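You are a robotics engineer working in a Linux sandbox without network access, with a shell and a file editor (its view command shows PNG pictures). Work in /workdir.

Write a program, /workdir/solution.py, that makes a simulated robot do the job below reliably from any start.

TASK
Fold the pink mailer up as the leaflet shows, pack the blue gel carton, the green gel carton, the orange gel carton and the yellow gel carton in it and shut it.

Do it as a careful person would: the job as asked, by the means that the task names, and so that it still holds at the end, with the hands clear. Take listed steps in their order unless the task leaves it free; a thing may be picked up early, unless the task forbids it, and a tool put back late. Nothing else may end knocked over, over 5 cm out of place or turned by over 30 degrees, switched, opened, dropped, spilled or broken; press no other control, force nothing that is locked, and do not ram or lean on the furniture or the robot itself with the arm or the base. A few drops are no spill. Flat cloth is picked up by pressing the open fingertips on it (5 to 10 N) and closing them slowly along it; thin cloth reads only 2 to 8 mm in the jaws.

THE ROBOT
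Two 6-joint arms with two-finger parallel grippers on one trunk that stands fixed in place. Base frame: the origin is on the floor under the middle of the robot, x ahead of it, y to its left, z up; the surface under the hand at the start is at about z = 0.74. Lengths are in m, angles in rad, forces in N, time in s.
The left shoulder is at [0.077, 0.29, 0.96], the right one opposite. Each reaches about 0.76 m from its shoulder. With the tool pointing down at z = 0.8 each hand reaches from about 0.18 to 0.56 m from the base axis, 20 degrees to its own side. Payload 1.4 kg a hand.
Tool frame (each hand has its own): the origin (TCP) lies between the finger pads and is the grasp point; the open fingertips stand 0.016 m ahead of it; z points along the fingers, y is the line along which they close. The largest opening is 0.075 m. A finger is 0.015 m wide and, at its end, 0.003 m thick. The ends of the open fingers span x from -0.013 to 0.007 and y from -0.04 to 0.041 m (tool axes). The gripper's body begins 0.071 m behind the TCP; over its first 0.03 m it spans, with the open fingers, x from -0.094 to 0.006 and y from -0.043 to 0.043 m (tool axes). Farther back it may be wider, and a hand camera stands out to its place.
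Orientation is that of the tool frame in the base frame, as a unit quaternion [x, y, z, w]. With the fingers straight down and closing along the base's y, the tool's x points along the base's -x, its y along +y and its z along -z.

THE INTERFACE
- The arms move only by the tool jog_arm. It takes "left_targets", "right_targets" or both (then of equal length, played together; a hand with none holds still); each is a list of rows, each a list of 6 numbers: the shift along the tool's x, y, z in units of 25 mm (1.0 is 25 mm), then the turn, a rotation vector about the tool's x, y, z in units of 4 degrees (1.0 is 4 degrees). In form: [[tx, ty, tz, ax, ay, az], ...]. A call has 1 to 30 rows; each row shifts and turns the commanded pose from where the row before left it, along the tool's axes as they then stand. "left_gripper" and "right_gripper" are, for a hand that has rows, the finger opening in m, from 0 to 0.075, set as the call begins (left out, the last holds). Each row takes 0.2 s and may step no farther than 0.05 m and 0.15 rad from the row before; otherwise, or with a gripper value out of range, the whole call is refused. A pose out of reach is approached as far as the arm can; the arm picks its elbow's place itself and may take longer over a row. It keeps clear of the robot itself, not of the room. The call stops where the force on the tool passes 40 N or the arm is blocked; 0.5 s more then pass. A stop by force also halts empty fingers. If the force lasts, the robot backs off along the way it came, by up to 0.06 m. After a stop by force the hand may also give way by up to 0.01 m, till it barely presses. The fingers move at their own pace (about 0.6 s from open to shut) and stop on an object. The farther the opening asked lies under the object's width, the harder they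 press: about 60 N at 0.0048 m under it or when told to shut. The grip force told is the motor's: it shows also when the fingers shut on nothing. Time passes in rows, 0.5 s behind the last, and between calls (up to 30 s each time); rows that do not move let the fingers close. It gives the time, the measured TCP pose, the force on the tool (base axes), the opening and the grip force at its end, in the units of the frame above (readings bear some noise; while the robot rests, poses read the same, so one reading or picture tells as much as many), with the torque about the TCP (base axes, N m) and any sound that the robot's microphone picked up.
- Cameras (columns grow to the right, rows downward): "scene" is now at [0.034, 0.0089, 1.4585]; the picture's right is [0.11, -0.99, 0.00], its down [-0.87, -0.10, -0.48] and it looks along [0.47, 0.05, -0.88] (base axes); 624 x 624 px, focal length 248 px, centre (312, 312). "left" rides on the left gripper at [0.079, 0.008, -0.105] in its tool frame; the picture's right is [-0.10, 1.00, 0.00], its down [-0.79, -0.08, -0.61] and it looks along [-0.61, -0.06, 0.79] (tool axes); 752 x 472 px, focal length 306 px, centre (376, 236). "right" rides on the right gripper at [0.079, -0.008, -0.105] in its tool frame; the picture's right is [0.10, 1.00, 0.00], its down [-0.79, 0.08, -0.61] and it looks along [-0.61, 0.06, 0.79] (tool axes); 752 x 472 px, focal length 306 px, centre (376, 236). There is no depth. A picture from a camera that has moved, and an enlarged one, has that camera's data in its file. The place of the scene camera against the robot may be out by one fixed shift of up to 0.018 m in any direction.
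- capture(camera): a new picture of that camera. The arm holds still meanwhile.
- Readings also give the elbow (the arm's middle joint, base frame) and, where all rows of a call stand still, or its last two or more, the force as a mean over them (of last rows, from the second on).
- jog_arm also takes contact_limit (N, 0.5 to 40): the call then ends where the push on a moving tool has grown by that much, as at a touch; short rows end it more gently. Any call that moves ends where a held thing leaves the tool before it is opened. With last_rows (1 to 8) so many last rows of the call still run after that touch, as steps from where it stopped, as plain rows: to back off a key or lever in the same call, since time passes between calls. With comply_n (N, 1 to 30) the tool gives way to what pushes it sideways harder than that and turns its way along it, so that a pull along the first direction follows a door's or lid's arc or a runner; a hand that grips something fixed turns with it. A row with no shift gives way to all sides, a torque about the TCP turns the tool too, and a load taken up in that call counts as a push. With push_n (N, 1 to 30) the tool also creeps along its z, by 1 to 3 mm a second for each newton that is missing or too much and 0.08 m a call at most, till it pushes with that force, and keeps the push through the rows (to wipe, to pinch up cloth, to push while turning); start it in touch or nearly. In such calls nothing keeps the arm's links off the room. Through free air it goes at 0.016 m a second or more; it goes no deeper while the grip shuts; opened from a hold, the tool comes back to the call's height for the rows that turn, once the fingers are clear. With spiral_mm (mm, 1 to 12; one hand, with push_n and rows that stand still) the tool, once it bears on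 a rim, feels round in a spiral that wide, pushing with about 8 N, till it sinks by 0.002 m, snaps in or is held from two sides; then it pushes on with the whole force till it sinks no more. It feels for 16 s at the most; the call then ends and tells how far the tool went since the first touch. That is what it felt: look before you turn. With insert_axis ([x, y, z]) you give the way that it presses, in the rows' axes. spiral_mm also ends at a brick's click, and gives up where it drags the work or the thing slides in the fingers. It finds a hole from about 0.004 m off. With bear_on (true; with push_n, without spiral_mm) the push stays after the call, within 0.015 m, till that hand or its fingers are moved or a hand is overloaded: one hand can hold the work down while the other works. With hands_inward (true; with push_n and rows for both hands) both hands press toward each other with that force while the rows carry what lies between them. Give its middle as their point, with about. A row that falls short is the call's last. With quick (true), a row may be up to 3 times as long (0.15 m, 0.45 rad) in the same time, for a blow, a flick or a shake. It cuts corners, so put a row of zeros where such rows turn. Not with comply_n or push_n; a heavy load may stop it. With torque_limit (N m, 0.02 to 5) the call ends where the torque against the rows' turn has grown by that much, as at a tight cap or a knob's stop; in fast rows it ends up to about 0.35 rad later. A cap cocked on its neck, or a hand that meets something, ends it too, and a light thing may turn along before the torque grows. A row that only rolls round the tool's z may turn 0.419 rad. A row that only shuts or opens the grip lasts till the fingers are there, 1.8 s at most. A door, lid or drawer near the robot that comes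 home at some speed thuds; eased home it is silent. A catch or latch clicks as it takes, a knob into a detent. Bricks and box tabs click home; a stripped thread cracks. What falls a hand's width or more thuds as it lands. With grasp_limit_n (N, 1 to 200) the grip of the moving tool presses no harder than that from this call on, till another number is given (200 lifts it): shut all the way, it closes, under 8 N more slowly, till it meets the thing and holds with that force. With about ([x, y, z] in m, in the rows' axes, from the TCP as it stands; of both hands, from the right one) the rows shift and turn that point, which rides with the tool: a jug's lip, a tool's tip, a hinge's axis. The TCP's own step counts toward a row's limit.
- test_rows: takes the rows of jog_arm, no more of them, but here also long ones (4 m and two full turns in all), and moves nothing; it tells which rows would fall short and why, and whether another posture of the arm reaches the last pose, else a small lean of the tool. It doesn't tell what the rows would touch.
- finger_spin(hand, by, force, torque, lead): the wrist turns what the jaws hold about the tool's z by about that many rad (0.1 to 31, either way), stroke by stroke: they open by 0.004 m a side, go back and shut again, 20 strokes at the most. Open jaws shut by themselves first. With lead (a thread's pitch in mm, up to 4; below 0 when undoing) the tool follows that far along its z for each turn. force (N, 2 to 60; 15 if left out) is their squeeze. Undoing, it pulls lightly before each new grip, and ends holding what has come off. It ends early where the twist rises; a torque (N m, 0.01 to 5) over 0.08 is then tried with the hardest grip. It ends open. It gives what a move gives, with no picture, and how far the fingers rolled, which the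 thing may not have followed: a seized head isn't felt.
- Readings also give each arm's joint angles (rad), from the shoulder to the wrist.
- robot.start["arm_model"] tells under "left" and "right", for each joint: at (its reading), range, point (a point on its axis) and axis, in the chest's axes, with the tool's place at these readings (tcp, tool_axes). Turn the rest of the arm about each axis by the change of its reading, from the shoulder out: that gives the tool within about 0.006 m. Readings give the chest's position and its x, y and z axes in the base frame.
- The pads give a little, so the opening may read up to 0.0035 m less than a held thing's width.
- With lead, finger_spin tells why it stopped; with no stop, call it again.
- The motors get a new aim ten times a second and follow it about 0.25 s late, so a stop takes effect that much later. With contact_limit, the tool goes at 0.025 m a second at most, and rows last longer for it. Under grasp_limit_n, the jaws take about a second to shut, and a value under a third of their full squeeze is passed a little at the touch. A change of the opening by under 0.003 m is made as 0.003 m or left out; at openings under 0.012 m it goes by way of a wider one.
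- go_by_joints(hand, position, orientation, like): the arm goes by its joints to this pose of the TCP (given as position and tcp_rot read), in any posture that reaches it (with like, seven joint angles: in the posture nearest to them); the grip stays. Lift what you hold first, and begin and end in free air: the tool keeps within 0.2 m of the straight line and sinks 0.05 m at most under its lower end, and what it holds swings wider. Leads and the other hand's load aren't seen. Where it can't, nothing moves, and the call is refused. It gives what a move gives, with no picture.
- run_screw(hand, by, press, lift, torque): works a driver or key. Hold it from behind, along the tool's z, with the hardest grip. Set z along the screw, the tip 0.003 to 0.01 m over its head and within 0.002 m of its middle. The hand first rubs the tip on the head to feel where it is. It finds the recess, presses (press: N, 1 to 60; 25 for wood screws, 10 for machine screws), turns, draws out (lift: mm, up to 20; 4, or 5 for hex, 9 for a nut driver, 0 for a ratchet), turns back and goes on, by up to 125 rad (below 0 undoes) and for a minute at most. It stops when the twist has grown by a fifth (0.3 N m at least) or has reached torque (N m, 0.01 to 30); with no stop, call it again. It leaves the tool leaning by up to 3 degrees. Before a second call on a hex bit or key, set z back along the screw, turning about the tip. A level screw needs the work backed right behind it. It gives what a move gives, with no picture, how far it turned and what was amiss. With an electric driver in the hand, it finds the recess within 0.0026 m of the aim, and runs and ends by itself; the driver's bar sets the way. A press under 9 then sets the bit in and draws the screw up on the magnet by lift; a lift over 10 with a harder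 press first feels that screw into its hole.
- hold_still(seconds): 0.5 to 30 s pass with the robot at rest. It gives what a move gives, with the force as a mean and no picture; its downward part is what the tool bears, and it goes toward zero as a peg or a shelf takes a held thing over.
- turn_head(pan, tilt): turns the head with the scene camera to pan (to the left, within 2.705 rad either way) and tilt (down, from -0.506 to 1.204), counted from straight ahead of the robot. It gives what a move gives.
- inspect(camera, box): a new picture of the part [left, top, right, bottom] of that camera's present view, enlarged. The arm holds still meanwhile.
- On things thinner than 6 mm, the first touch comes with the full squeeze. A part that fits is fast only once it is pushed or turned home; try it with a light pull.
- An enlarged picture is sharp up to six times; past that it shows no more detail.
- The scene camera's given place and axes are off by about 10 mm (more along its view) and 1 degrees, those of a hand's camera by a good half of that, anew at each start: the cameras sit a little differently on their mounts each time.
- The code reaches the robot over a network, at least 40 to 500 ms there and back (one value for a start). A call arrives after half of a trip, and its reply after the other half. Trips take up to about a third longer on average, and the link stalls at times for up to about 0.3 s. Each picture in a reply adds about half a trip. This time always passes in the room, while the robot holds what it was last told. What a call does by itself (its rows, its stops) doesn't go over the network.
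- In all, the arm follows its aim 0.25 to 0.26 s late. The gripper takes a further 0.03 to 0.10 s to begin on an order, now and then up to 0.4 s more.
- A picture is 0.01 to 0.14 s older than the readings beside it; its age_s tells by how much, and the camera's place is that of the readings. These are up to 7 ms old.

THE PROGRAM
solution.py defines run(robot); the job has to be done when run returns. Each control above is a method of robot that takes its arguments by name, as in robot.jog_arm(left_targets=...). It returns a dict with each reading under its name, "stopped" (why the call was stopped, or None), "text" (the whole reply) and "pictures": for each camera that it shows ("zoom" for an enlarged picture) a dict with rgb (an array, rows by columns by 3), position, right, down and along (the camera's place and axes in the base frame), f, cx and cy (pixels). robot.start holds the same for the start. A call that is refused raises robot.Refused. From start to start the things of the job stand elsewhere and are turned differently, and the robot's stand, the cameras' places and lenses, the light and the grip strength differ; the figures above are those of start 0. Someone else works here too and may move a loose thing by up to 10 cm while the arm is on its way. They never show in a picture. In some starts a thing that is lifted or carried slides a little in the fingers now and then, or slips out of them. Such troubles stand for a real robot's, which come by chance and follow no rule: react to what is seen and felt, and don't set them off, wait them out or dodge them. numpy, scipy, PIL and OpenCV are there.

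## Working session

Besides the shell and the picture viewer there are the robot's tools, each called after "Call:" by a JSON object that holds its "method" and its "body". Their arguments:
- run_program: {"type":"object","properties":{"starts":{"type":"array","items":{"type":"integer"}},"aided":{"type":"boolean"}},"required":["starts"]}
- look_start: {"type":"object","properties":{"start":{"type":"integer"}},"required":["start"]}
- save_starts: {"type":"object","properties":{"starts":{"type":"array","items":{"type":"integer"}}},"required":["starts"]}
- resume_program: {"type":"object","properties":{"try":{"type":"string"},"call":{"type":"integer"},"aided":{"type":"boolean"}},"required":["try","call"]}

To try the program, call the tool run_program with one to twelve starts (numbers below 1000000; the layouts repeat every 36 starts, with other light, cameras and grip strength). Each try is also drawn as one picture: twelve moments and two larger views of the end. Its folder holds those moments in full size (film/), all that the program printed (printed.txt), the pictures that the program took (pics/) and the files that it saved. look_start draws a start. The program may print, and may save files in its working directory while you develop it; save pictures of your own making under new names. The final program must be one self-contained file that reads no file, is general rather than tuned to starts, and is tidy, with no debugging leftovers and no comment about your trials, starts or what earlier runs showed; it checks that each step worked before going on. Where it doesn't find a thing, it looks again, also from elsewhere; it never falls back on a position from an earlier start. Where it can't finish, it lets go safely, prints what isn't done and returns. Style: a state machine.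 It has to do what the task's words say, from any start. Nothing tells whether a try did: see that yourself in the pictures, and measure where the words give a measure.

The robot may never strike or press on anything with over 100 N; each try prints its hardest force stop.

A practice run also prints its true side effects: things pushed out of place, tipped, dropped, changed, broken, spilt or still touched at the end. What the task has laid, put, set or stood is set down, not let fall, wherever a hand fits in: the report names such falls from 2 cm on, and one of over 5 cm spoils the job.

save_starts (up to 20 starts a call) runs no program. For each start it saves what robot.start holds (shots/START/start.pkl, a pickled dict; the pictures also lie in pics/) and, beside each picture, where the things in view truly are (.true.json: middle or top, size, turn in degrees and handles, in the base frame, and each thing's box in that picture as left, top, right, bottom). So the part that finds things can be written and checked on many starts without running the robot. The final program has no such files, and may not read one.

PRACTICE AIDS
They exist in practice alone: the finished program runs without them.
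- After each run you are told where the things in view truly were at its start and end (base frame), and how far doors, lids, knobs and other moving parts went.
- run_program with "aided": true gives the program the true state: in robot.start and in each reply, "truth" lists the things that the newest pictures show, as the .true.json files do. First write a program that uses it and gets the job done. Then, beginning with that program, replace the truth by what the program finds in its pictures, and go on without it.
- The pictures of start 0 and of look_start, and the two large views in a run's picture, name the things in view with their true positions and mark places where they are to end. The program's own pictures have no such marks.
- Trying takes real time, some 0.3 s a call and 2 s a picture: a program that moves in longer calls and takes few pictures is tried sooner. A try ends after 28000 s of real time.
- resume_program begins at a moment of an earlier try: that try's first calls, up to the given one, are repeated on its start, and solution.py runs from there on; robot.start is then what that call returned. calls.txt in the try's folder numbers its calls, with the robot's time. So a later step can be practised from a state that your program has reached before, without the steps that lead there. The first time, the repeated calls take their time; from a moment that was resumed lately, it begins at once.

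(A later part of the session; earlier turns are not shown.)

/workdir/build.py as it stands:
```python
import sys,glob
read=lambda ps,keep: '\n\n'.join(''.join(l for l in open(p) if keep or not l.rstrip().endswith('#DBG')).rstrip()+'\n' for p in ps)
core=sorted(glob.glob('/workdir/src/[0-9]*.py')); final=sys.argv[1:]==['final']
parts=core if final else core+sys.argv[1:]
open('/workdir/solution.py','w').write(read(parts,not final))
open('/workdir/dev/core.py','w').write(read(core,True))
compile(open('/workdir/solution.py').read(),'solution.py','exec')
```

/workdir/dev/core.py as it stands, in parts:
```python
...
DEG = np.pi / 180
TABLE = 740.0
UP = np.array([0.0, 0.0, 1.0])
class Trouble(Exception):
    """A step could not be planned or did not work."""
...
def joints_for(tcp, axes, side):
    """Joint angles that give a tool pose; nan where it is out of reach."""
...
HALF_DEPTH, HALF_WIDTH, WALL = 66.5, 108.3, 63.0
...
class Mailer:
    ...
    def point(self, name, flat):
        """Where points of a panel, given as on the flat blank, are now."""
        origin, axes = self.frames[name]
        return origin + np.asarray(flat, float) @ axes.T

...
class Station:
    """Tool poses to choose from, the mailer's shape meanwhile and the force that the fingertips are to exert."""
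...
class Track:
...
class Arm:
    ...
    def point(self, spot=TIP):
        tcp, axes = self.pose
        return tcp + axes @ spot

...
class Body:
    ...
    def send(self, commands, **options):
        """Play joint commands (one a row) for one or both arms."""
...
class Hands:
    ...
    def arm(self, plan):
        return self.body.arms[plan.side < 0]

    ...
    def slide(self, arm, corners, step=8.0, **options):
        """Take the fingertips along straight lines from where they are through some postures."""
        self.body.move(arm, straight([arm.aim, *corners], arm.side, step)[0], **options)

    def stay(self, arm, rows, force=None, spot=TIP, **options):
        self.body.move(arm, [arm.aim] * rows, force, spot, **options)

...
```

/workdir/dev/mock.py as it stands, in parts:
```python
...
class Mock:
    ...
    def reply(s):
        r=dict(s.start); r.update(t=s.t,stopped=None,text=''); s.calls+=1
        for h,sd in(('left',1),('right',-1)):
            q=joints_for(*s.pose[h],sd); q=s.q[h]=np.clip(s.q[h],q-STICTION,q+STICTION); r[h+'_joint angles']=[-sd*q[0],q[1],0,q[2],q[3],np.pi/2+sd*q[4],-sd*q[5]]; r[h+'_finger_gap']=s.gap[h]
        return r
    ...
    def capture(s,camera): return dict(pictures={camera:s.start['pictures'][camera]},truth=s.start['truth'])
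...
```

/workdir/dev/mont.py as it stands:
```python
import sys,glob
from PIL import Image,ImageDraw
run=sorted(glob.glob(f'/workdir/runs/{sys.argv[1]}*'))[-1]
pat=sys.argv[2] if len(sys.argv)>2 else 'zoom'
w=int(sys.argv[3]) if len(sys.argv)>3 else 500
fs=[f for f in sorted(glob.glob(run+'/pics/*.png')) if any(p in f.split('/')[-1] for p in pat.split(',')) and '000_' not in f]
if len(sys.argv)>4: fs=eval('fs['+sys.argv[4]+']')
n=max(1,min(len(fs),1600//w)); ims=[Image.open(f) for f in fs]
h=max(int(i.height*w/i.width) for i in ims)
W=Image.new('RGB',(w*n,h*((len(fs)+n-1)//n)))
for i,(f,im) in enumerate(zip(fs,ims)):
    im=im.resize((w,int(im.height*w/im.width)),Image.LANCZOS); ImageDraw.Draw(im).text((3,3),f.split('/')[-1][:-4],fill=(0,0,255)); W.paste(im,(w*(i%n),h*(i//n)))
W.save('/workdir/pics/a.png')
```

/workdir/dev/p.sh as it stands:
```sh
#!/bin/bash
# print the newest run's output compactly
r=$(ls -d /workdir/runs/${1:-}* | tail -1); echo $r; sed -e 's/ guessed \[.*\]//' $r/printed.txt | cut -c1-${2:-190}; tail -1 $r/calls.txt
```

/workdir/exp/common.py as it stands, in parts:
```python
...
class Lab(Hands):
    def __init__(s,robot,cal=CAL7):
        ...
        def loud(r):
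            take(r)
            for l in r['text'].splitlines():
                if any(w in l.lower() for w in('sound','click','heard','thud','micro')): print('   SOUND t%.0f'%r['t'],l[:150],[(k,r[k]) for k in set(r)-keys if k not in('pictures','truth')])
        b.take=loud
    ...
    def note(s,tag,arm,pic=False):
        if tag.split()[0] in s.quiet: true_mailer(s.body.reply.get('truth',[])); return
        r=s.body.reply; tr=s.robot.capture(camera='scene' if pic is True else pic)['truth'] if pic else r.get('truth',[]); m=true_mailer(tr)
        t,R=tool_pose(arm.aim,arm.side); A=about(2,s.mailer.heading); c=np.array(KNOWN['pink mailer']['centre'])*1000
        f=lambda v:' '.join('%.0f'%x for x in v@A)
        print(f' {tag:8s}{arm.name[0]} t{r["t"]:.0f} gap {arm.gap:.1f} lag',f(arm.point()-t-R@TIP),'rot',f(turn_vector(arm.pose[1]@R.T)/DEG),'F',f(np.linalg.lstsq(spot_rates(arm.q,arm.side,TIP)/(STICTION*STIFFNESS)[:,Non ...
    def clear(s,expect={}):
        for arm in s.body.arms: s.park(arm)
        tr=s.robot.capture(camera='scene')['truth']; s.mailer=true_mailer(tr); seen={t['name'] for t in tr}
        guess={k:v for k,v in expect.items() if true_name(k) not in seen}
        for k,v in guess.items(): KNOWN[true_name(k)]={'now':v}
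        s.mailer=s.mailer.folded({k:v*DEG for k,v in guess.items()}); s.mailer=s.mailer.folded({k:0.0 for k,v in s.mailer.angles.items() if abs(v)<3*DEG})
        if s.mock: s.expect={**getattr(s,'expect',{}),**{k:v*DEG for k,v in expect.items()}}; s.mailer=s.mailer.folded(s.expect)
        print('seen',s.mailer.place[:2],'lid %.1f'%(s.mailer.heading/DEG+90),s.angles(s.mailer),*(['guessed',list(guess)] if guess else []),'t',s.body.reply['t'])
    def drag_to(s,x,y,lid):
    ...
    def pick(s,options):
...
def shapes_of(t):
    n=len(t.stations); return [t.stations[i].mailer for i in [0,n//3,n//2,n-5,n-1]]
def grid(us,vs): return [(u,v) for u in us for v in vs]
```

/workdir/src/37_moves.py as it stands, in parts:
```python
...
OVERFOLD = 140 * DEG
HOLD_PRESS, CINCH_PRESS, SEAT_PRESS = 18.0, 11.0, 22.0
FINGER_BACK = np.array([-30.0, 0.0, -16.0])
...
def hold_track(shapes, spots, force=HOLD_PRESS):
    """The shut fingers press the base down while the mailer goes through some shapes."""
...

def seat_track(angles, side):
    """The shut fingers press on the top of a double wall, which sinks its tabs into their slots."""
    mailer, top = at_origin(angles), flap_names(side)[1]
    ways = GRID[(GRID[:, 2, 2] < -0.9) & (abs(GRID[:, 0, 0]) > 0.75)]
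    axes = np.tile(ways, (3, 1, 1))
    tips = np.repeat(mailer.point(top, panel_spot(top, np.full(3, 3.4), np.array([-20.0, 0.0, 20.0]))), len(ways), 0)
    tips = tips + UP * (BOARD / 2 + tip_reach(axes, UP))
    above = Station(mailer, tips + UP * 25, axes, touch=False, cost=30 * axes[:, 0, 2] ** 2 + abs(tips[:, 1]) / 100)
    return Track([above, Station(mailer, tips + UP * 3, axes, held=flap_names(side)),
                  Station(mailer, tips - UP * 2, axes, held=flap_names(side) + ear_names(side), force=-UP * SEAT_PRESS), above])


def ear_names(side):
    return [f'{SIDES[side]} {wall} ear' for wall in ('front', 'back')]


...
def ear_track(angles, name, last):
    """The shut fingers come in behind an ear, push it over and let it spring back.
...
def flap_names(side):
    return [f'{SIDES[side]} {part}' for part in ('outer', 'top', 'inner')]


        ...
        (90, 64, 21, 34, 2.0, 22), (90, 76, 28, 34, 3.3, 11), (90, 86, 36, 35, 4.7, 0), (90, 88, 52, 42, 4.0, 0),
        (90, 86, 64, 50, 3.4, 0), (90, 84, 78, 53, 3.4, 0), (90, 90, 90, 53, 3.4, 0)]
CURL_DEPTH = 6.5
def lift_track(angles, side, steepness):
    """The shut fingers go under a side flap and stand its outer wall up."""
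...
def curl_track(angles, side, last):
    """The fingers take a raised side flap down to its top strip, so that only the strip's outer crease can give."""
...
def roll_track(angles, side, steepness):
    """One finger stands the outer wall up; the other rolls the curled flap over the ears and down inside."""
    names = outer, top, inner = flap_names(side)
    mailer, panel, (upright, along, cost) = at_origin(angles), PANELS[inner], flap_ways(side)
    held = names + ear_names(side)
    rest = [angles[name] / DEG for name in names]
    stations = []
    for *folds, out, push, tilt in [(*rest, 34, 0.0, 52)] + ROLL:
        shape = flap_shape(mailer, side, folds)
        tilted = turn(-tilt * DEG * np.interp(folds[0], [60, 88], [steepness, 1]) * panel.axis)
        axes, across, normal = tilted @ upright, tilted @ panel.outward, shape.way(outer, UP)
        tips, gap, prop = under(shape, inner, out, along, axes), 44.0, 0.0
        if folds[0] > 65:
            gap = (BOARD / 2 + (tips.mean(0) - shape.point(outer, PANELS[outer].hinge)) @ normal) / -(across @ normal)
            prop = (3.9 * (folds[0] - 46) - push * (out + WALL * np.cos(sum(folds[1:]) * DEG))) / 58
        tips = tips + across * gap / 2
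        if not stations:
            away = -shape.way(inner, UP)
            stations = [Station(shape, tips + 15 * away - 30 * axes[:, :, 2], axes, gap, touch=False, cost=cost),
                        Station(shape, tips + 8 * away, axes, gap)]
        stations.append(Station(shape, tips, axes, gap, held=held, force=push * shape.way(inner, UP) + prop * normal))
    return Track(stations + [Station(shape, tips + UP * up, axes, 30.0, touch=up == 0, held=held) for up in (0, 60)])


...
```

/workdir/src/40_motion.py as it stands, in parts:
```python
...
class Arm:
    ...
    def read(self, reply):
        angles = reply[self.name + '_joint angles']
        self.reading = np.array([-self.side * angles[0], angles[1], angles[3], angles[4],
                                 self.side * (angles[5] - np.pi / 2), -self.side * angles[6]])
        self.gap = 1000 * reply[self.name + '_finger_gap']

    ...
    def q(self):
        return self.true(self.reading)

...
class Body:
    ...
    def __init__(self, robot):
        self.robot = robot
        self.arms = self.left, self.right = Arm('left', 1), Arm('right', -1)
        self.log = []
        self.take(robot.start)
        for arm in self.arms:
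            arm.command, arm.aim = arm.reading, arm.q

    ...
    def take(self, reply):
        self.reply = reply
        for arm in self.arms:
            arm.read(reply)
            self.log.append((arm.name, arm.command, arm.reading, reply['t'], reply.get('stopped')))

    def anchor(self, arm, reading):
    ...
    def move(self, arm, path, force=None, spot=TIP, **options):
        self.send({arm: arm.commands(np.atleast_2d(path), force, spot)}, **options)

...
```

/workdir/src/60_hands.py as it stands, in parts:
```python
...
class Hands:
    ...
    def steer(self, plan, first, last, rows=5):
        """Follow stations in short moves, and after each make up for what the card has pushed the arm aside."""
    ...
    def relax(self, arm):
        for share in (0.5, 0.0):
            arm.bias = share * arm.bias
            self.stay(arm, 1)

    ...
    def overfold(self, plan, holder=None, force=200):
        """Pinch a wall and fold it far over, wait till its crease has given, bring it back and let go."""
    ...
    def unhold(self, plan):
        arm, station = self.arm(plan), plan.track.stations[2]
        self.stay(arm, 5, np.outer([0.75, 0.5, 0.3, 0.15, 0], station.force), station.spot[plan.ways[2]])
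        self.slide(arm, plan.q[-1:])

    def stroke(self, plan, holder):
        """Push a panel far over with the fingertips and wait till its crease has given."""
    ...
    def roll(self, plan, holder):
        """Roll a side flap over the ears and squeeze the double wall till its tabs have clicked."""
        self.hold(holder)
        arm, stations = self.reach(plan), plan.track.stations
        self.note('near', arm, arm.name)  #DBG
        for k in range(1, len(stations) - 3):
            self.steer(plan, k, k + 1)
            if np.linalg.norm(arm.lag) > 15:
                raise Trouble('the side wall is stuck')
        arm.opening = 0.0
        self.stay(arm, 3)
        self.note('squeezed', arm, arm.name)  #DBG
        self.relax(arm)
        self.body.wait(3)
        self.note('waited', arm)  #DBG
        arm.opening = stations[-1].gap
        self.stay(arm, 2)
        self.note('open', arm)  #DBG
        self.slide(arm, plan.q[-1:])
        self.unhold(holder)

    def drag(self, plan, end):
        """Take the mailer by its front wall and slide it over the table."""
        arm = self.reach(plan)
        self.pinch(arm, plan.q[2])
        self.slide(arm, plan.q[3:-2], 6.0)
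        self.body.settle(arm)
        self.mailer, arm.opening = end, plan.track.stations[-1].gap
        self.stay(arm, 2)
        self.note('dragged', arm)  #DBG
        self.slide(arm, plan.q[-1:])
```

Call:
{"method": "resume_program", "body": {"try": "045_start7", "call": 593, "aided": true}}

```text
start 7: the program ran to its end; ended at 1356 s after 15 calls; force stops 0; side effects: none; picture: runs/046_start7/film.png
truly, at the start (base frame, m): pink mailer middle [0.402, -0.069, 0.741], turned -71.0 degrees; blue gel carton middle [0.419, -0.454, 0.766], turned -90.0 degrees; pink mailer inside top [0.406, -0.068, 0.743], turned -71.0 degrees; green gel carton middle [0.489, -0.457, 0.766], turned -95.0 degrees; orange gel carton middle [0.559, -0.461, 0.766], turned -92.0 degrees; yellow gel carton middle [0.629, -0.465, 0.766], turned -96.0 degrees; pink mailer front wall middle [0.309, -0.1, 0.741], turned to 0.0 degrees (shut 90.0, open 0.0); pink mailer left front ear middle [0.267, 0.028, 0.741], turned to -0.0 degrees (shut 90.0, open 0.0); pink mailer left outer wall middle [0.357, 0.064, 0.741], turned to 0.0 degrees (shut 90.0, open 0.0); pink mailer left wall top middle [0.346, 0.097, 0.741], turned to 0.0 degrees (shut 90.0, open 0.0); pink mailer left inner wall middle [0.335, 0.129, 0.741], turned to 0.0 degrees (shut 90.0, open 0.0); pink mailer right front ear middle [0.353, -0.227, 0.741], turned to -0.0 degrees (shut 90.0, open 0.0); pink mailer back wall middle [0.495, -0.038, 0.741], turned to -0.0 degrees (shut 90.0, open 0.0); pink mailer left back ear middle [0.451, 0.09, 0.741], turned to 0.0 degrees (shut 90.0, open 0.0); pink mailer right outer wall middle [0.446, -0.202, 0.741], turned to 0.0 degrees (shut 90.0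, open 0.0); pink mailer right wall top middle [0.458, -0.235, 0.741], turned to 0.0 degrees (shut 90.0, open 0.0)
truly, at the end (base frame, m): pink mailer middle [0.382, 0.0, 0.741], turned -90.0 degrees; blue gel carton middle [0.419, -0.454, 0.766], turned -90.0 degrees; pink mailer inside top [0.386, 0.0, 0.743], turned -90.0 degrees; green gel carton middle [0.489, -0.457, 0.766], turned -95.0 degrees; orange gel carton middle [0.559, -0.461, 0.766], turned -92.0 degrees; yellow gel carton middle [0.629, -0.465, 0.766], turned -96.0 degrees; pink mailer front wall middle [0.312, 0.0, 0.773], turned to 83.6 degrees (shut 90.0, open 0.0); pink mailer left front ear middle [0.341, 0.106, 0.775], turned to 88.1 degrees (shut 90.0, open 0.0); pink mailer left back ear middle [0.42, 0.104, 0.774], turned to 91.5 degrees (shut 90.0, open 0.0); pink mailer left outer wall middle [0.381, 0.14, 0.741], turned to -0.0 degrees (shut 90.0, open 0.0); pink mailer back wall middle [0.45, 0.0, 0.773], turned to 86.2 degrees (shut 90.0, open 0.0); pink mailer lid middle [0.458, 0.0, 0.869], turned to -0.6 degrees (shut 90.0, open 0.0); pink mailer right wall top middle [0.382, -0.105, 0.806], turned to 69.6 degrees (shut 90.0, open 0.0); pink mailer right inner wall middle [0.382, -0.1, 0.776], turned to 107.3 degrees (shut 90.0, open 0.0); pink mailer left lid wing middle [0.457, 0.121, 0.871], turned to 0.3 degrees (shut 90.0, open 0.0); pink mailer right outer wall middle [0.382, -0.108, 0.773], turned to 89.7 degrees (shut 90.0, open 0.0)
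truly, parts that move: pink mailer front wall turns from 90 (shut) to 0 (open) degrees: 0 at the start, 0 to 86.6 on the way, 83.6 at the end; pink mailer left front ear turns from 90 (shut) to 0 (open) degrees: -0 at the start, -0 to 147.6 on the way, 88.1 at the end; pink mailer left outer wall turns from 90 (shut) to 0 (open) degrees: 0 at the start, 0 to 0 on the way, -0 at the end; pink mailer left wall top turns from 90 (shut) to 0 (open) degrees: 0 at the start, 0 to 0.3 on the way, 0.3 at the end; pink mailer left inner wall turns from 90 (shut) to 0 (open) degrees: 0 at the start, 0 to 18.6 on the way, 18.6 at the end; pink mailer right front ear turns from 90 (shut) to 0 (open) degrees: -0 at the start, -0 to 89.6 on the way, 89.6 at the end; pink mailer back wall turns from 90 (shut) to 0 (open) degrees: -0 at the start, -0 to 88.9 on the way, 86.2 at the end; pink mailer left back ear turns from 90 (shut) to 0 (open) degrees: 0 at the start, 0 to 154.2 on the way, 91.5 at the end
seen [382.   0.] lid 0.0  t 1330.1
seen [382.   0.] lid 0.0 front=84 back=86 RfrontE=90 RbackE=90 Router=90 Rtop=70 Rinner=108 LfrontE=88 LbackE=90 Linner=19 guessed ['front', 'back', 'right outer', 'right top', 'right inner', 'left inner', 'right front ear', 'left front ear', 'right back ear', 'left back ear'] t 1330.1
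```

```bash
cd /workdir; python3 dev/mont.py 046 zoom 530
```

```text
(no output)
```

View /workdir/pics/a.png

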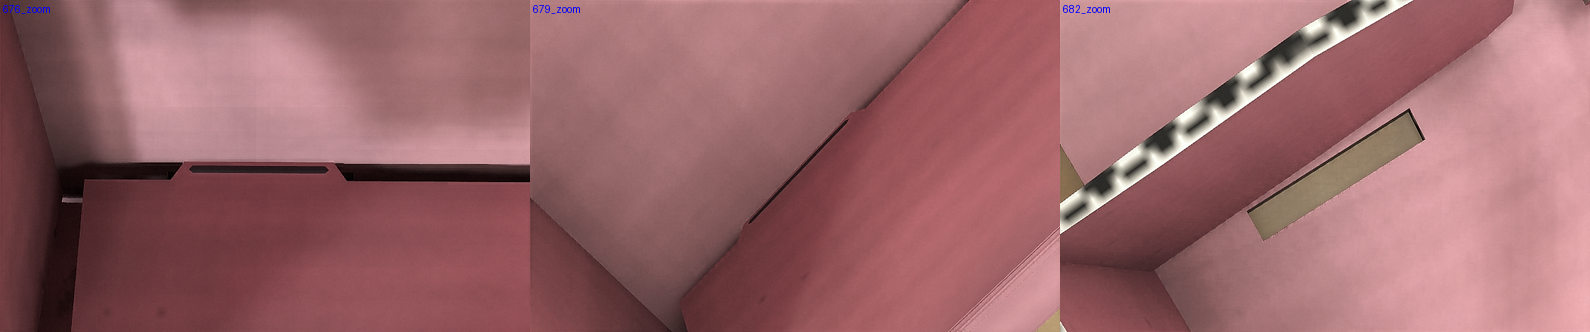

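```bash
cd /workdir; cat dev/card0.py | head -80; cat dev/io0.py; cat runs/046_start7/pics/682_zoom.json
```

```text
import numpy as np,cv2
from scipy.ndimage import map_coordinates
from lib0 import ex,rv,Rz
HALF=[(0,-118.5),(5.5,-120),(9.5,-124),(11,-129.5),(105,-129.5),(105.3,-127.8),(142.2,-125.1),(167.2,-111.8),(167.2,-73.3),(163.5,-69.8),None,(171.3,-68),(171.5,-64.2),(178,-64.2),(238.7,-60.8),(238.7,-48),(241.7,-45.8),(241.7,-25),(238.7,-22.6),
(238.7,22.6),(241.7,25),(241.7,45.8),(238.7,48),(238.7,60.8),(178,64.2),(171.5,64.2),(171.3,68),None,(163.5,69.8),(167.2,73.3),(167.2,111.8),(142.2,125.1),(105.3,127.8),None,(97.7,132),(106.1,133.8),(115.5,138.9),(124.8,147.3),(134.1,158.4),(143.3,174.2),(150.6,187.2),(150.6,233.5),(97.2,251.7),(96.6,258.5),(92.4,258.5),(92.4,292),None,(70,315),(0,315),None,
(99.8,21.5),(99.8,48.8),(103.9,48.8),(103.9,21.5),(99.8,21.5),None,(99.8,-48.8),(99.8,-21.5),(103.9,-21.5),(103.9,-48.8),(99.8,-48.8)]
def flat_samples(step=4):
    P=[];N=[];I=[]
    for k,(a,b) in enumerate(zip(HALF,HALF[1:])):
        if a is None or b is None: continue
        a,b=np.array(a,float),np.array(b,float); L=np.linalg.norm(b-a)
        if L<4: continue
        n=max(1,int(L/step)); t=(b-a)/L
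        for s in(1,-1):
            for i in range(n):
                p=a+(b-a)*(i+.5)/n; P.append([s*p[0],p[1],2.8]); N.append([s*t[1],-t[0],0]); I.append(k)
    return np.array(P),np.array(N),np.array(I)
def cam(p):
    R=np.array([p['right'],p['down'],p['along']]).T; u,s,v=np.linalg.svd(R)
    return np.array(p['position'])*1000,u@v
def proj(p,c,R,P):
    q=(P-c)@R; z=np.maximum(q[...,2],1)
    return np.stack([p['cx']-.5+p['f']*q[...,0]/z,p['cy']-.5+p['f']*q[...,1]/z],-1),q[...,2]
def pink(rgb,s=0.8):
    a=np.log(cv2.GaussianBlur(rgb.astype('f4'),(0,0),s)+12)
    return a[...,0]+a[...,2]-2*a[...,1],a.mean(-1)
def fit(p,c0,R0,P,N,sched=(40,30,20,12,8,5,3,3),sig=(20,0.08)):
    "camera pose (in the frame of P) from pink outline"
    K,L=pink(p['rgb']); x=np.zeros(6); H,W=K.shape
    piv=c0+R0[:,2]*130
    def pose(x): D=ex(x[3:]); return piv+x[:3]+D@(c0-piv),D@R0
    for rng in sched:
        c,R=pose(x); a,z=proj(p,c,R,P); b,_=proj(p,c,R,P+0.5*np.cross([0,0,1],N)); e,_=proj(p,c,R,P+0.5*N)
        t=b-a; t/=np.linalg.norm(t,axis=1,keepdims=True)+1e-9; n=np.c_[t[:,1],-t[:,0]]; n*=np.sign(((e-a)*n).sum(1))[:,None]
        ok=(z>20)&(a[:,0]>3)&(a[:,0]<W-4)&(a[:,1]>3)&(a[:,1]<H-4)
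        s=np.arange(-rng-2,rng+2.1,0.5); Q=a[:,None]+s[None,:,None]*n[:,None]
        k=map_coordinates(K,[Q[...,1],Q[...,0]],order=1,mode='nearest'); l=map_coordinates(L,[Q[...,1],Q[...,0]],order=1,mode='nearest')
        f=k+0.5*l; g=f[:,:-4]-f[:,4:]; sm=s[2:-2]
        j=(g*np.exp(-0.5*(sm/rng)**2)).argmax(1); i=np.arange(len(j)); jj=np.clip(j,1,len(sm)-2)
        g0,g1,g2=g[i,jj-1],g[i,jj],g[i,jj+1]; d=sm[jj]+0.25*np.clip((g2-g0)/np.maximum(2*g1-g0-g2,1e-6),-2,2)
        out=np.minimum(jj+10,len(s)-1)
        ok&=(g1>0.15)&(k[i,np.maximum(jj-2,0)]>0.15)&~((l[i,out]<4.1)&(l[i,-1]<4.1)&(rng>0))
        tgt=(a*n).sum(1)+d
        for it in range(4):
            r=(proj(p,*pose(x),P)[0]*n).sum(1)-tgt
            J=np.stack([((proj(p,*pose(x+h),P)[0]*n).sum(1)-tgt-r)/h.sum() for h in np.diag([.1]*3+[1e-3]*3)],1)
            sc=rng/4; w=ok/(1+(r/sc)**2)**2/max(sc,1)**2
            pr=np.diag(1/np.repeat(sig,3)**2)
            A=J.T@(w[:,None]*J)+pr; x=x-np.linalg.solve(A,J.T@(w*r)+pr@x)
    inl=ok&(abs(r)<1.5)
    return *pose(x),dict(r=r,ok=ok,inl=inl,a=a,cov=np.linalg.inv(A),rms=r[inl].std(),n=n,z=z)
import json,glob,numpy as np,cv2
def load(f):
    p=json.load(open(f.replace('.png','.json')))
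    for k in('position','right','down','along'): p[k]=np.array(p[k],float)
    p['rgb']=cv2.imread(f)[:,:,::-1].copy(); return p
def run(n): return sorted(glob.glob(f'/workdir/runs/{n}*'))[-1]
{"position": [0.3222, 0.0741, 0.961], "right": [0.8585, -0.5108, 0.0457], "down": [-0.5018, -0.8184, 0.28], "along": [-0.1056, -0.2633, -0.9589], "f": 1783.0, "cx": 457.6, "cy": 1113.0, "age_s": 0.02}
```

```bash
cd /workdir; python3 -c "
from PIL import Image
a=Image.open('runs/046_start7/pics/676_zoom.png');print(a.size)
b=Image.open('runs/046_start7/pics/682_zoom.png')
import numpy as np
w,h=a.size
A=a.crop((int(w*.28),int(h*.4),int(w*.72),int(h*.62))); A=A.resize((1400,int(1400*A.height/A.width)),Image.LANCZOS)
A=Image.fromarray((255*(np.array(A.convert('RGB'))/255)**0.6).astype('u1'))
B=b.crop((int(w*.3),int(h*.28),int(w*.74),int(h*.76))); B=B.resize((800,int(800*B.height/B.width)),Image.LANCZOS)
W=Image.new('RGB',(1400,A.height+B.height)); W.paste(A,(0,0)); W.paste(B,(0,A.height)); W.save('pics/a.png')"
```

```text
(752, 472)
```

View /workdir/pics/a.png

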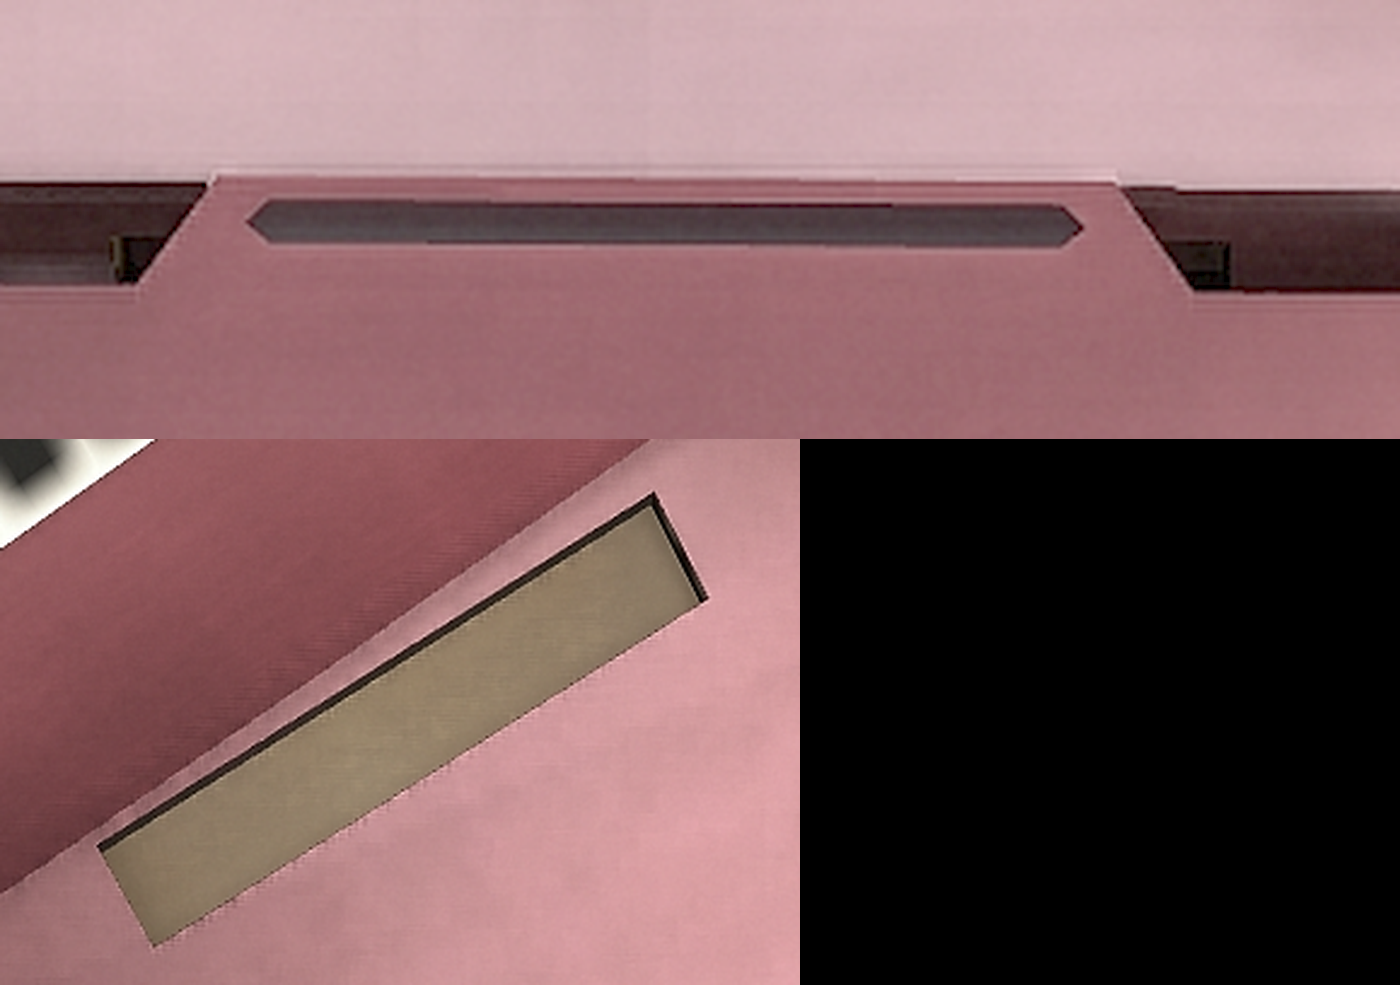

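```bash
cd /workdir
cat > exp/b.py <<'E'
def run(robot):
    lab=Lab(robot); b=lab.body; arm=b.right; arm.opening=18.0; b.left.opening=31
    def show(tag):
        tr=robot.capture(camera='left')['truth']
        print(tag,'gap %.1f'%arm.gap,b.reply['right_finger_force'],'z %.1f'%(arm.point()[2]-TABLE),{t['name'][18:]:t['now'] for t in tr if 'now' in t and any(k in t['name'] for k in('right inner','right wall top','right outer'))})
    q0=arm.aim; t,R=arm.pose; show('start')
    for S,F in((6,20),(12,32)):
        arm.opening=18; lab.slide(arm,[joints_for(t+UP*10,R,arm.side)]); arm.opening=0.0
        lab.stay(arm,5,grasp_limit_n=200); show('squeezed')
        lab.stay(arm,5,grasp_limit_n=S); show(S)
        for f in(0.5,0.75,1):
            lab.slide(arm,[joints_for(t+UP*10*(1-f),R,arm.side)],force=-UP*F*f); lab.stay(arm,3,-UP*F*f); show('press %.0f'%(F*f))
        lab.stay(arm,4,np.outer([.75,.5,.25,0],-UP*F)); arm.opening=18; lab.stay(arm,3); show('open')
E
python3 build.py exp/common.py exp/b.py
```

```text
(no output)
```

Call:
{"method": "resume_program", "body": {"try": "043_start7", "call": 466, "aided": true}}

```text
start 7: the program crashed; ended at 1103 s after 30 calls; force stops 0; side effects: box right side is still touched; box right inner is still touched; picture: runs/047_start7/film.png
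truly, at the start (base frame, m): pink mailer middle [0.402, -0.069, 0.741], turned -71.0 degrees; blue gel carton middle [0.419, -0.454, 0.766], turned -90.0 degrees; pink mailer inside top [0.406, -0.068, 0.743], turned -71.0 degrees; green gel carton middle [0.489, -0.457, 0.766], turned -95.0 degrees; orange gel carton middle [0.559, -0.461, 0.766], turned -92.0 degrees; yellow gel carton middle [0.629, -0.465, 0.766], turned -96.0 degrees; pink mailer front wall middle [0.309, -0.1, 0.741], turned to 0.0 degrees (shut 90.0, open 0.0); pink mailer left front ear middle [0.267, 0.028, 0.741], turned to -0.0 degrees (shut 90.0, open 0.0); pink mailer left outer wall middle [0.357, 0.064, 0.741], turned to 0.0 degrees (shut 90.0, open 0.0); pink mailer left wall top middle [0.346, 0.097, 0.741], turned to 0.0 degrees (shut 90.0, open 0.0); pink mailer left inner wall middle [0.335, 0.129, 0.741], turned to 0.0 degrees (shut 90.0, open 0.0); pink mailer right front ear middle [0.353, -0.227, 0.741], turned to -0.0 degrees (shut 90.0, open 0.0); pink mailer back wall middle [0.495, -0.038, 0.741], turned to -0.0 degrees (shut 90.0, open 0.0); pink mailer left back ear middle [0.451, 0.09, 0.741], turned to 0.0 degrees (shut 90.0, open 0.0); pink mailer right outer wall middle [0.446, -0.202, 0.741], turned to 0.0 degrees (shut 90.0, open 0.0); pink mailer right wall top middle [0.458, -0.235, 0.741], turned to 0.0 degrees (shut 90.0, open 0.0)
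truly, at the end (base frame, m): pink mailer middle [0.38, -0.001, 0.741], turned -90.0 degrees; pink mailer inside top [0.384, -0.001, 0.743], turned -90.0 degrees; green gel carton middle [0.489, -0.457, 0.766], turned -95.0 degrees; orange gel carton middle [0.559, -0.461, 0.766], turned -92.0 degrees; yellow gel carton middle [0.629, -0.465, 0.766], turned -96.0 degrees; pink mailer right front ear middle [0.342, -0.106, 0.773], turned to 89.6 degrees (shut 90.0, open 0.0); pink mailer right outer wall middle [0.379, -0.109, 0.773], turned to 90.0 degrees (shut 90.0, open 0.0); pink mailer right inner wall middle [0.379, -0.103, 0.774], turned to 99.5 degrees (shut 90.0, open 0.0); pink mailer right wall top middle [0.379, -0.106, 0.805], turned to 80.9 degrees (shut 90.0, open 0.0); pink mailer left front ear middle [0.341, 0.112, 0.773], turned to 74.4 degrees (shut 90.0, open 0.0); pink mailer left back ear middle [0.419, 0.112, 0.772], turned to 74.2 degrees (shut 90.0, open 0.0); pink mailer left outer wall middle [0.38, 0.139, 0.742], turned to 0.1 degrees (shut 90.0, open 0.0); pink mailer front wall middle [0.312, -0.001, 0.773], turned to 87.8 degrees (shut 90.0, open 0.0); pink mailer back wall middle [0.447, -0.001, 0.773], turned to 89.1 degrees (shut 90.0, open 0.0); pink mailer left lid wing middle [0.449, 0.119, 0.871], turned to 0.3 degrees (shut 90.0, open 0.0); pink mailer lid middle [0.449, -0.001, 0.869], turned to -0.6 degrees (shut 90.0, open 0.0)
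truly, parts that move: pink mailer front wall turns from 90 (shut) to 0 (open) degrees: 0 at the start, 0 to 87.8 on the way, 87.8 at the end; pink mailer left front ear turns from 90 (shut) to 0 (open) degrees: -0 at the start, -0 to 75.6 on the way, 74.4 at the end; pink mailer left outer wall turns from 90 (shut) to 0 (open) degrees: 0 at the start, 0 to 0.1 on the way, 0.1 at the end; pink mailer left wall top turns from 90 (shut) to 0 (open) degrees: 0 at the start, 0 to 0.3 on the way, 0.3 at the end; pink mailer left inner wall turns from 90 (shut) to 0 (open) degrees: 0 at the start, 0 to 0 on the way, 0 at the end; pink mailer right front ear turns from 90 (shut) to 0 (open) degrees: -0 at the start, -0 to 89.8 on the way, 89.6 at the end; pink mailer back wall turns from 90 (shut) to 0 (open) degrees: -0 at the start, -0 to 89.1 on the way, 89.1 at the end; pink mailer left back ear turns from 90 (shut) to 0 (open) degrees: 0 at the start, 0 to 77 on the way, 74.2 at the end
 wall': 99.9, 'wall top': 80.4}
press 20 gap 9.5 4.0 z 4.8 {'outer wall': 90.0, 'inner wall': 99.9, 'wall top': 80.4}
open gap 18.2 0.1 z 8.2 {'outer wall': 89.6, 'inner wall': 98.9, 'wall top': 80.3}
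squeezed gap 8.4 49.8 z 19.8 {'outer wall': 90.0, 'inner wall': 99.5, 'wall top': 80.9}
12 gap 9.1 12.9 z 19.8 {'outer wall': 90.0, 'inner wall': 99.5, 'wall top': 80.9}
press 16 gap 9.1 13.1 z 12.0 {'outer wall': 90.0, 'inner wall': 99.5, 'wall top': 80.9}
Traceback (most recent call last):
  File "solution.py", line 1400, in run
    lab.slide(arm,[joints_for(t+UP*10*(1-f),R,arm.side)],force=-UP*F*f); lab.stay(arm,3,-UP*F*f); show('press %.0f'%(F*f))
    ~~~~~~~~~^^^^^^^^^^^^^^^^^^^^^^^^^^^^^^^^^^^^^^^^^^^^^^^^^^^^^^^^^^
  File "solution.py", line 1130, in slide
    self.body.move(arm, straight([arm.aim, *corners], arm.side, step)[0], **options)
    ~~~~~~~~~~~~~~^^^^^^^^^^^^^^^^^^^^^^^^^^^^^^^^^^^^^^^^^^^^^^^^^^^^^^^^^^^^^^^^^^
  File "solution.py", line 1026, in move
    self.send({arm: arm.commands(np.atleast_2d(path), force, spot)}, **options)
    ~~~~~~~~~^^^^^^^^^^^^^^^^^^^^^^^^^^^^^^^^^^^^^^^^^^^^^^^^^^^^^^^^^^^^^^^^^^
  File "solution.py", line 1067, in send
    raise Trouble(f"the arm was stopped: {stopped or self.reply['text']}")
<run_path>.Trouble: the arm was stopped: t: 1103.2
left_position: [0.3784, 0.0622, 0.8048]
left_tcp_rot: [0.667, -0.66, 0.22, 0.266]
left_wrist_force: [-0.1, -0.2, -0.1]
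left_ft_torque: [0.02, 0.04, -0.01]
left_finger_gap: 0.0319
left_finger_force: 0.2
left_joint angles: [0.288, 0.62, 0.0, 2.1, 0.255, 0.881, 1.929]
left_elbow: [0.226, 0.251, 1.1751]
right_position: [0.3408, -0.1029, 0.7598]
right_tcp_rot: [-0.01, 0.982, 0.018, 0.189]
right_wrist_force: [2.4, 1.4, 15.9]
right_ft_torque: [-0.12, -0.09, -0.02]
right_finger_gap: 0.0091
right_finger_force: 13.8
right_joint angles: [0.634, 0.468, 0.0, 2.229, 0.113, 1.759, 0.581]
right_elbow: [0.172, -0.2182, 1.196]
right hand out of reach, approached as far as the arm can: row 1 (row 1: the arm would meet the robot's body; short by 0.017 m and 0.052 rad)
right joints allow a turn about the tool's z of: [1.396, -2.793]
chest position: [-0.0001, 0.0002, 0.9601]
chest axes: [[1.0, 0.0, 0.0002], [0.0, 1.0, -0.0001], [-0.0002, 0.0001, 1.0]]
head pan, tilt: [-0.4, 1.002]
```

```bash
cd /workdir; dev/p.sh | head -14
```

```text
/workdir/runs/047_start7
start gap 18.2 0.1 z 10.3 {'outer wall': 89.9, 'inner wall': 109.6, 'wall top': 69.3}
squeezed gap 8.4 50.0 z 20.0 {'outer wall': 90.1, 'inner wall': 110.6, 'wall top': 69.5}
6 gap 9.1 8.3 z 20.3 {'outer wall': 90.0, 'inner wall': 110.4, 'wall top': 69.6}
   SOUND t1077 heard: click, click [("right joints allow a turn about the tool's z of", [1.396, -2.793]), ('heard', 'click, click')]
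press 10 gap 9.5 4.3 z 9.7 {'outer wall': 89.7, 'inner wall': 100.0, 'wall top': 80.3}
press 15 gap 9.5 4.5 z 5.4 {'outer wall': 90.1, 'inner wall': 99.9, 'wall top': 80.4}
press 20 gap 9.5 4.0 z 4.8 {'outer wall': 90.0, 'inner wall': 99.9, 'wall top': 80.4}
open gap 18.2 0.1 z 8.2 {'outer wall': 89.6, 'inner wall': 98.9, 'wall top': 80.3}
squeezed gap 8.4 49.8 z 19.8 {'outer wall': 90.0, 'inner wall': 99.5, 'wall top': 80.9}
12 gap 9.1 12.9 z 19.8 {'outer wall': 90.0, 'inner wall': 99.5, 'wall top': 80.9}
press 16 gap 9.1 13.1 z 12.0 {'outer wall': 90.0, 'inner wall': 99.5, 'wall top': 80.9}
Traceback (most recent call last):
```

```bash
cd /workdir
python3 - <<'E'
p='src/37_moves.py'; s=open(p).read()
a=s.index("def seat_track("); b=s.index("def ear_names(")
s=s[:a]+s[b:]
s=s.replace("HOLD_PRESS, CINCH_PRESS, SEAT_PRESS = 18.0, 11.0, 22.0","HOLD_PRESS, CINCH_PRESS, SEAT_PRESS = 18.0, 11.0, 11.0")
s=s.replace("(90, 86, 64, 50, 3.4, 0), (90, 84, 78, 53, 3.4, 0), (90, 90, 90, 53, 3.4, 0)]","(90, 88, 62, 48, 3.4, 0), (90, 86, 76, 50, 3.4, 0), (90, 70, 110, 51, 0, 0)]")
s=s.replace("""    return Track(stations + [Station(shape, tips + UP * up, axes, 30.0, touch=up == 0, held=held) for up in (0, 60)])""",
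"""    return Track(stations + [Station(shape, tips - UP * 8, axes, gap, held=held, force=-UP * SEAT_PRESS),
                             Station(shape, tips, axes, 24.0, held=held), Station(shape, tips + UP * 70, axes, 24.0, touch=False)])""")
s=s.replace("prop = (3.9 * (folds[0] - 46) - push * (out + WALL * np.cos(sum(folds[1:]) * DEG))) / 58","prop = (3.9 * (folds[0] - 46) - push * (out + WALL * np.cos(sum(folds[1:]) * DEG))) / 58 * (push > 0)")
open(p,'w').write(s)
p='src/60_hands.py'; s=open(p).read()
a=s.index("        for k in range(1, len(stations) - 3):\n            self.steer(plan, k, k + 1)"); b=s.index("    def drag(self")
s=s[:a]+'''        for k in range(1, len(stations) - 4):
            self.steer(plan, k, k + 1)
            if np.linalg.norm(arm.lag) > 15:
                raise Trouble('the side wall is stuck')
        self.relax(arm)
        clicked = any(self.seat(plan, squeeze) for squeeze in (6, 9, 6))
        self.slide(arm, plan.q[-1:])
        self.unhold(holder)
        return clicked

    def seat(self, plan, squeeze):
        """Squeeze a double wall flat, then stroke it downward with a light grip; tells whether its tabs clicked."""
        arm, press = self.arm(plan), plan.track.stations[-3].force
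        arm.opening, self.body.heard = 0.0, ''
        self.stay(arm, 4, grasp_limit_n=200)
        self.note('squeezed', arm)  #DBG
        self.stay(arm, 4, grasp_limit_n=squeeze)
        self.body.move(arm, np.linspace(arm.aim, plan.q[-3], 5)[1:], np.outer([0.4, 0.7, 1, 1], press))
        self.stay(arm, 4, np.outer([1, 0.7, 0.3, 0], press))
        self.note('seated', arm)  #DBG
        arm.opening = plan.track.stations[-1].gap
        self.stay(arm, 2)
        self.slide(arm, plan.q[-2:-1], grasp_limit_n=200)
        return 'click' in self.body.heard

'''+s[b:]
s=s.replace("        self.note('near', arm, arm.name)  #DBG\n","")
open(p,'w').write(s)
p='src/40_motion.py'; s=open(p).read()
s=s.replace("        self.log = []\n","        self.heard = ''\n        self.log = []  #DBG\n").replace("        self.reply = reply\n","        self.reply = reply\n        self.heard += reply.get('heard') or ''\n").replace("reply.get('stopped')))\n","reply.get('stopped')))  #DBG\n")
open(p,'w').write(s)
p='exp/common.py'; s=open(p).read()
s=s.replace(""",l[:150],[(k,r[k]) for k in set(r)-keys if k not in('pictures','truth')])""",",l[:150])")
s=s.replace("*(['guessed',list(guess)] if guess else []),","*(['guessed',len(guess)] if guess else []),")
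open(p,'w').write(s)
E
cat > exp/a.py <<'E'
def steps(lab):
    A=lambda:lab.mailer.angles
    lab.clear({'front':88,'back':89,'right outer':90,'right top':80,'right inner':99,'left inner':19,'right front ear':90,'left front ear':75,'right back ear':90,'left back ear':75})
    lab.quiet=('at','touch','hold','pinch','off')
    for n in ear_names(-1):
        t=ear_track(A(),n,150*DEG)
        lab.stroke(*lab.pick([(t,hold_track(shapes_of(t),grid([-70,-35,0,35,70],[-30,0,30])))])); lab.clear({n:89})
    sd=-1; o,tp,n=flap_names(sd)
    base=grid([-sd*70,-sd*45,-sd*20],[-30,0,30])
    both=lambda ts:lab.pick([(t,hold_track(shapes_of(t),base)) for t in ts])
    lab.stroke(*both([lift_track(A(),sd,e) for e in(1,0.85)])); lab.clear({o:51,tp:0,n:19})
    lab.overfold(*both([curl_track(A(),sd,76*DEG)]),35); lab.clear({o:46,tp:49,n:13})
    lab.quiet=('touch','hold')
    print(lab.roll(*both([roll_track(A(),sd,e) for e in(1,0.85)]))); lab.clear({n:99,tp:80,o:90})
def run(robot):
    lab=Lab(robot)
    for arm in lab.body.arms:
        arm.opening=max(arm.gap,20)
        if not lab.mock: t,R=arm.pose; lab.stay(arm,2,grasp_limit_n=200); lab.slide(arm,[joints_for(t+UP*(75 if arm.side<0 else 50),R,arm.side)])
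    try: steps(lab)
    except Trouble as e: print('TROUBLE',e)
E
python3 build.py exp/common.py exp/a.py; python3 dev/mock.py 7 @380,0,0 2>&1 | cut -c1-170 | grep -v "^ "; tail -14 runs/047_start7/calls.txt
```

```text
seen [380.   0.] lid 0.0 front=88 back=89 RfrontE=90 RbackE=90 Router=90 Rtop=80 Rinner=99 LfrontE=75 LbackE=75 Linner=19 guessed 10 t 7.6000000000000005
plan left cost 0.00 tip [-125.6  -19.4   34.5] z [ 5.4  2.2 -8.1] x [-4.4 -7.5 -5. ]
plan right cost 0.00 tip [ 70.  -30.    2.5] z [-1.8  1.  -9.8] x [ 9.8  0.1 -1.8]
seen [380.   0.] lid 0.0 front=88 back=89 RfrontE=90 RbackE=90 Router=90 Rtop=80 Rinner=99 LfrontE=89 LbackE=75 Linner=19 guessed 1 t 71.39999999999999
plan left cost 0.32 tip [-123.5   18.2   33.7] z [ 8.4  2.2 -5. ] x [ 2.8 -9.6  0.5]
plan right cost 0.00 tip [ 70.  -30.    2.5] z [-1.8  1.  -9.8] x [ 9.8  0.1 -1.8]
seen [380.   0.] lid 0.0 front=88 back=89 RfrontE=90 RbackE=90 Router=90 Rtop=80 Rinner=99 LfrontE=89 LbackE=89 Linner=19 guessed 1 t 139.80000000000004
plan left cost 0.00 tip [-227.8  -30.     3.3] z [ 7.8  1.4 -6.1] x [ 1.1 -9.9 -0.9]
plan right cost 0.00 tip [ 70.  -30.    2.5] z [-1.8  1.  -9.8] x [ 9.8  0.1 -1.8]
seen [380.   0.] lid 0.0 front=88 back=89 RfrontE=90 RbackE=90 Router=90 Rtop=80 Rinner=99 LfrontE=89 LbackE=89 Louter=51 Linner=19 guessed 3 t 217.5
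TROUBLE no plan
start 7 sim 218 calls 102 cpu 5.5
483 1085.8 s jog_arm
484 1086.3 s capture
485 1088.3 s jog_arm
486 1090.5 s jog_arm
487 1091.0 s capture
488 1092.6 s jog_arm
489 1094.7 s jog_arm
490 1095.3 s capture
491 1097.5 s jog_arm
492 1098.1 s capture
493 1099.7 s jog_arm
494 1101.3 s jog_arm
495 1101.7 s capture
496 1103.2 s jog_arm
```

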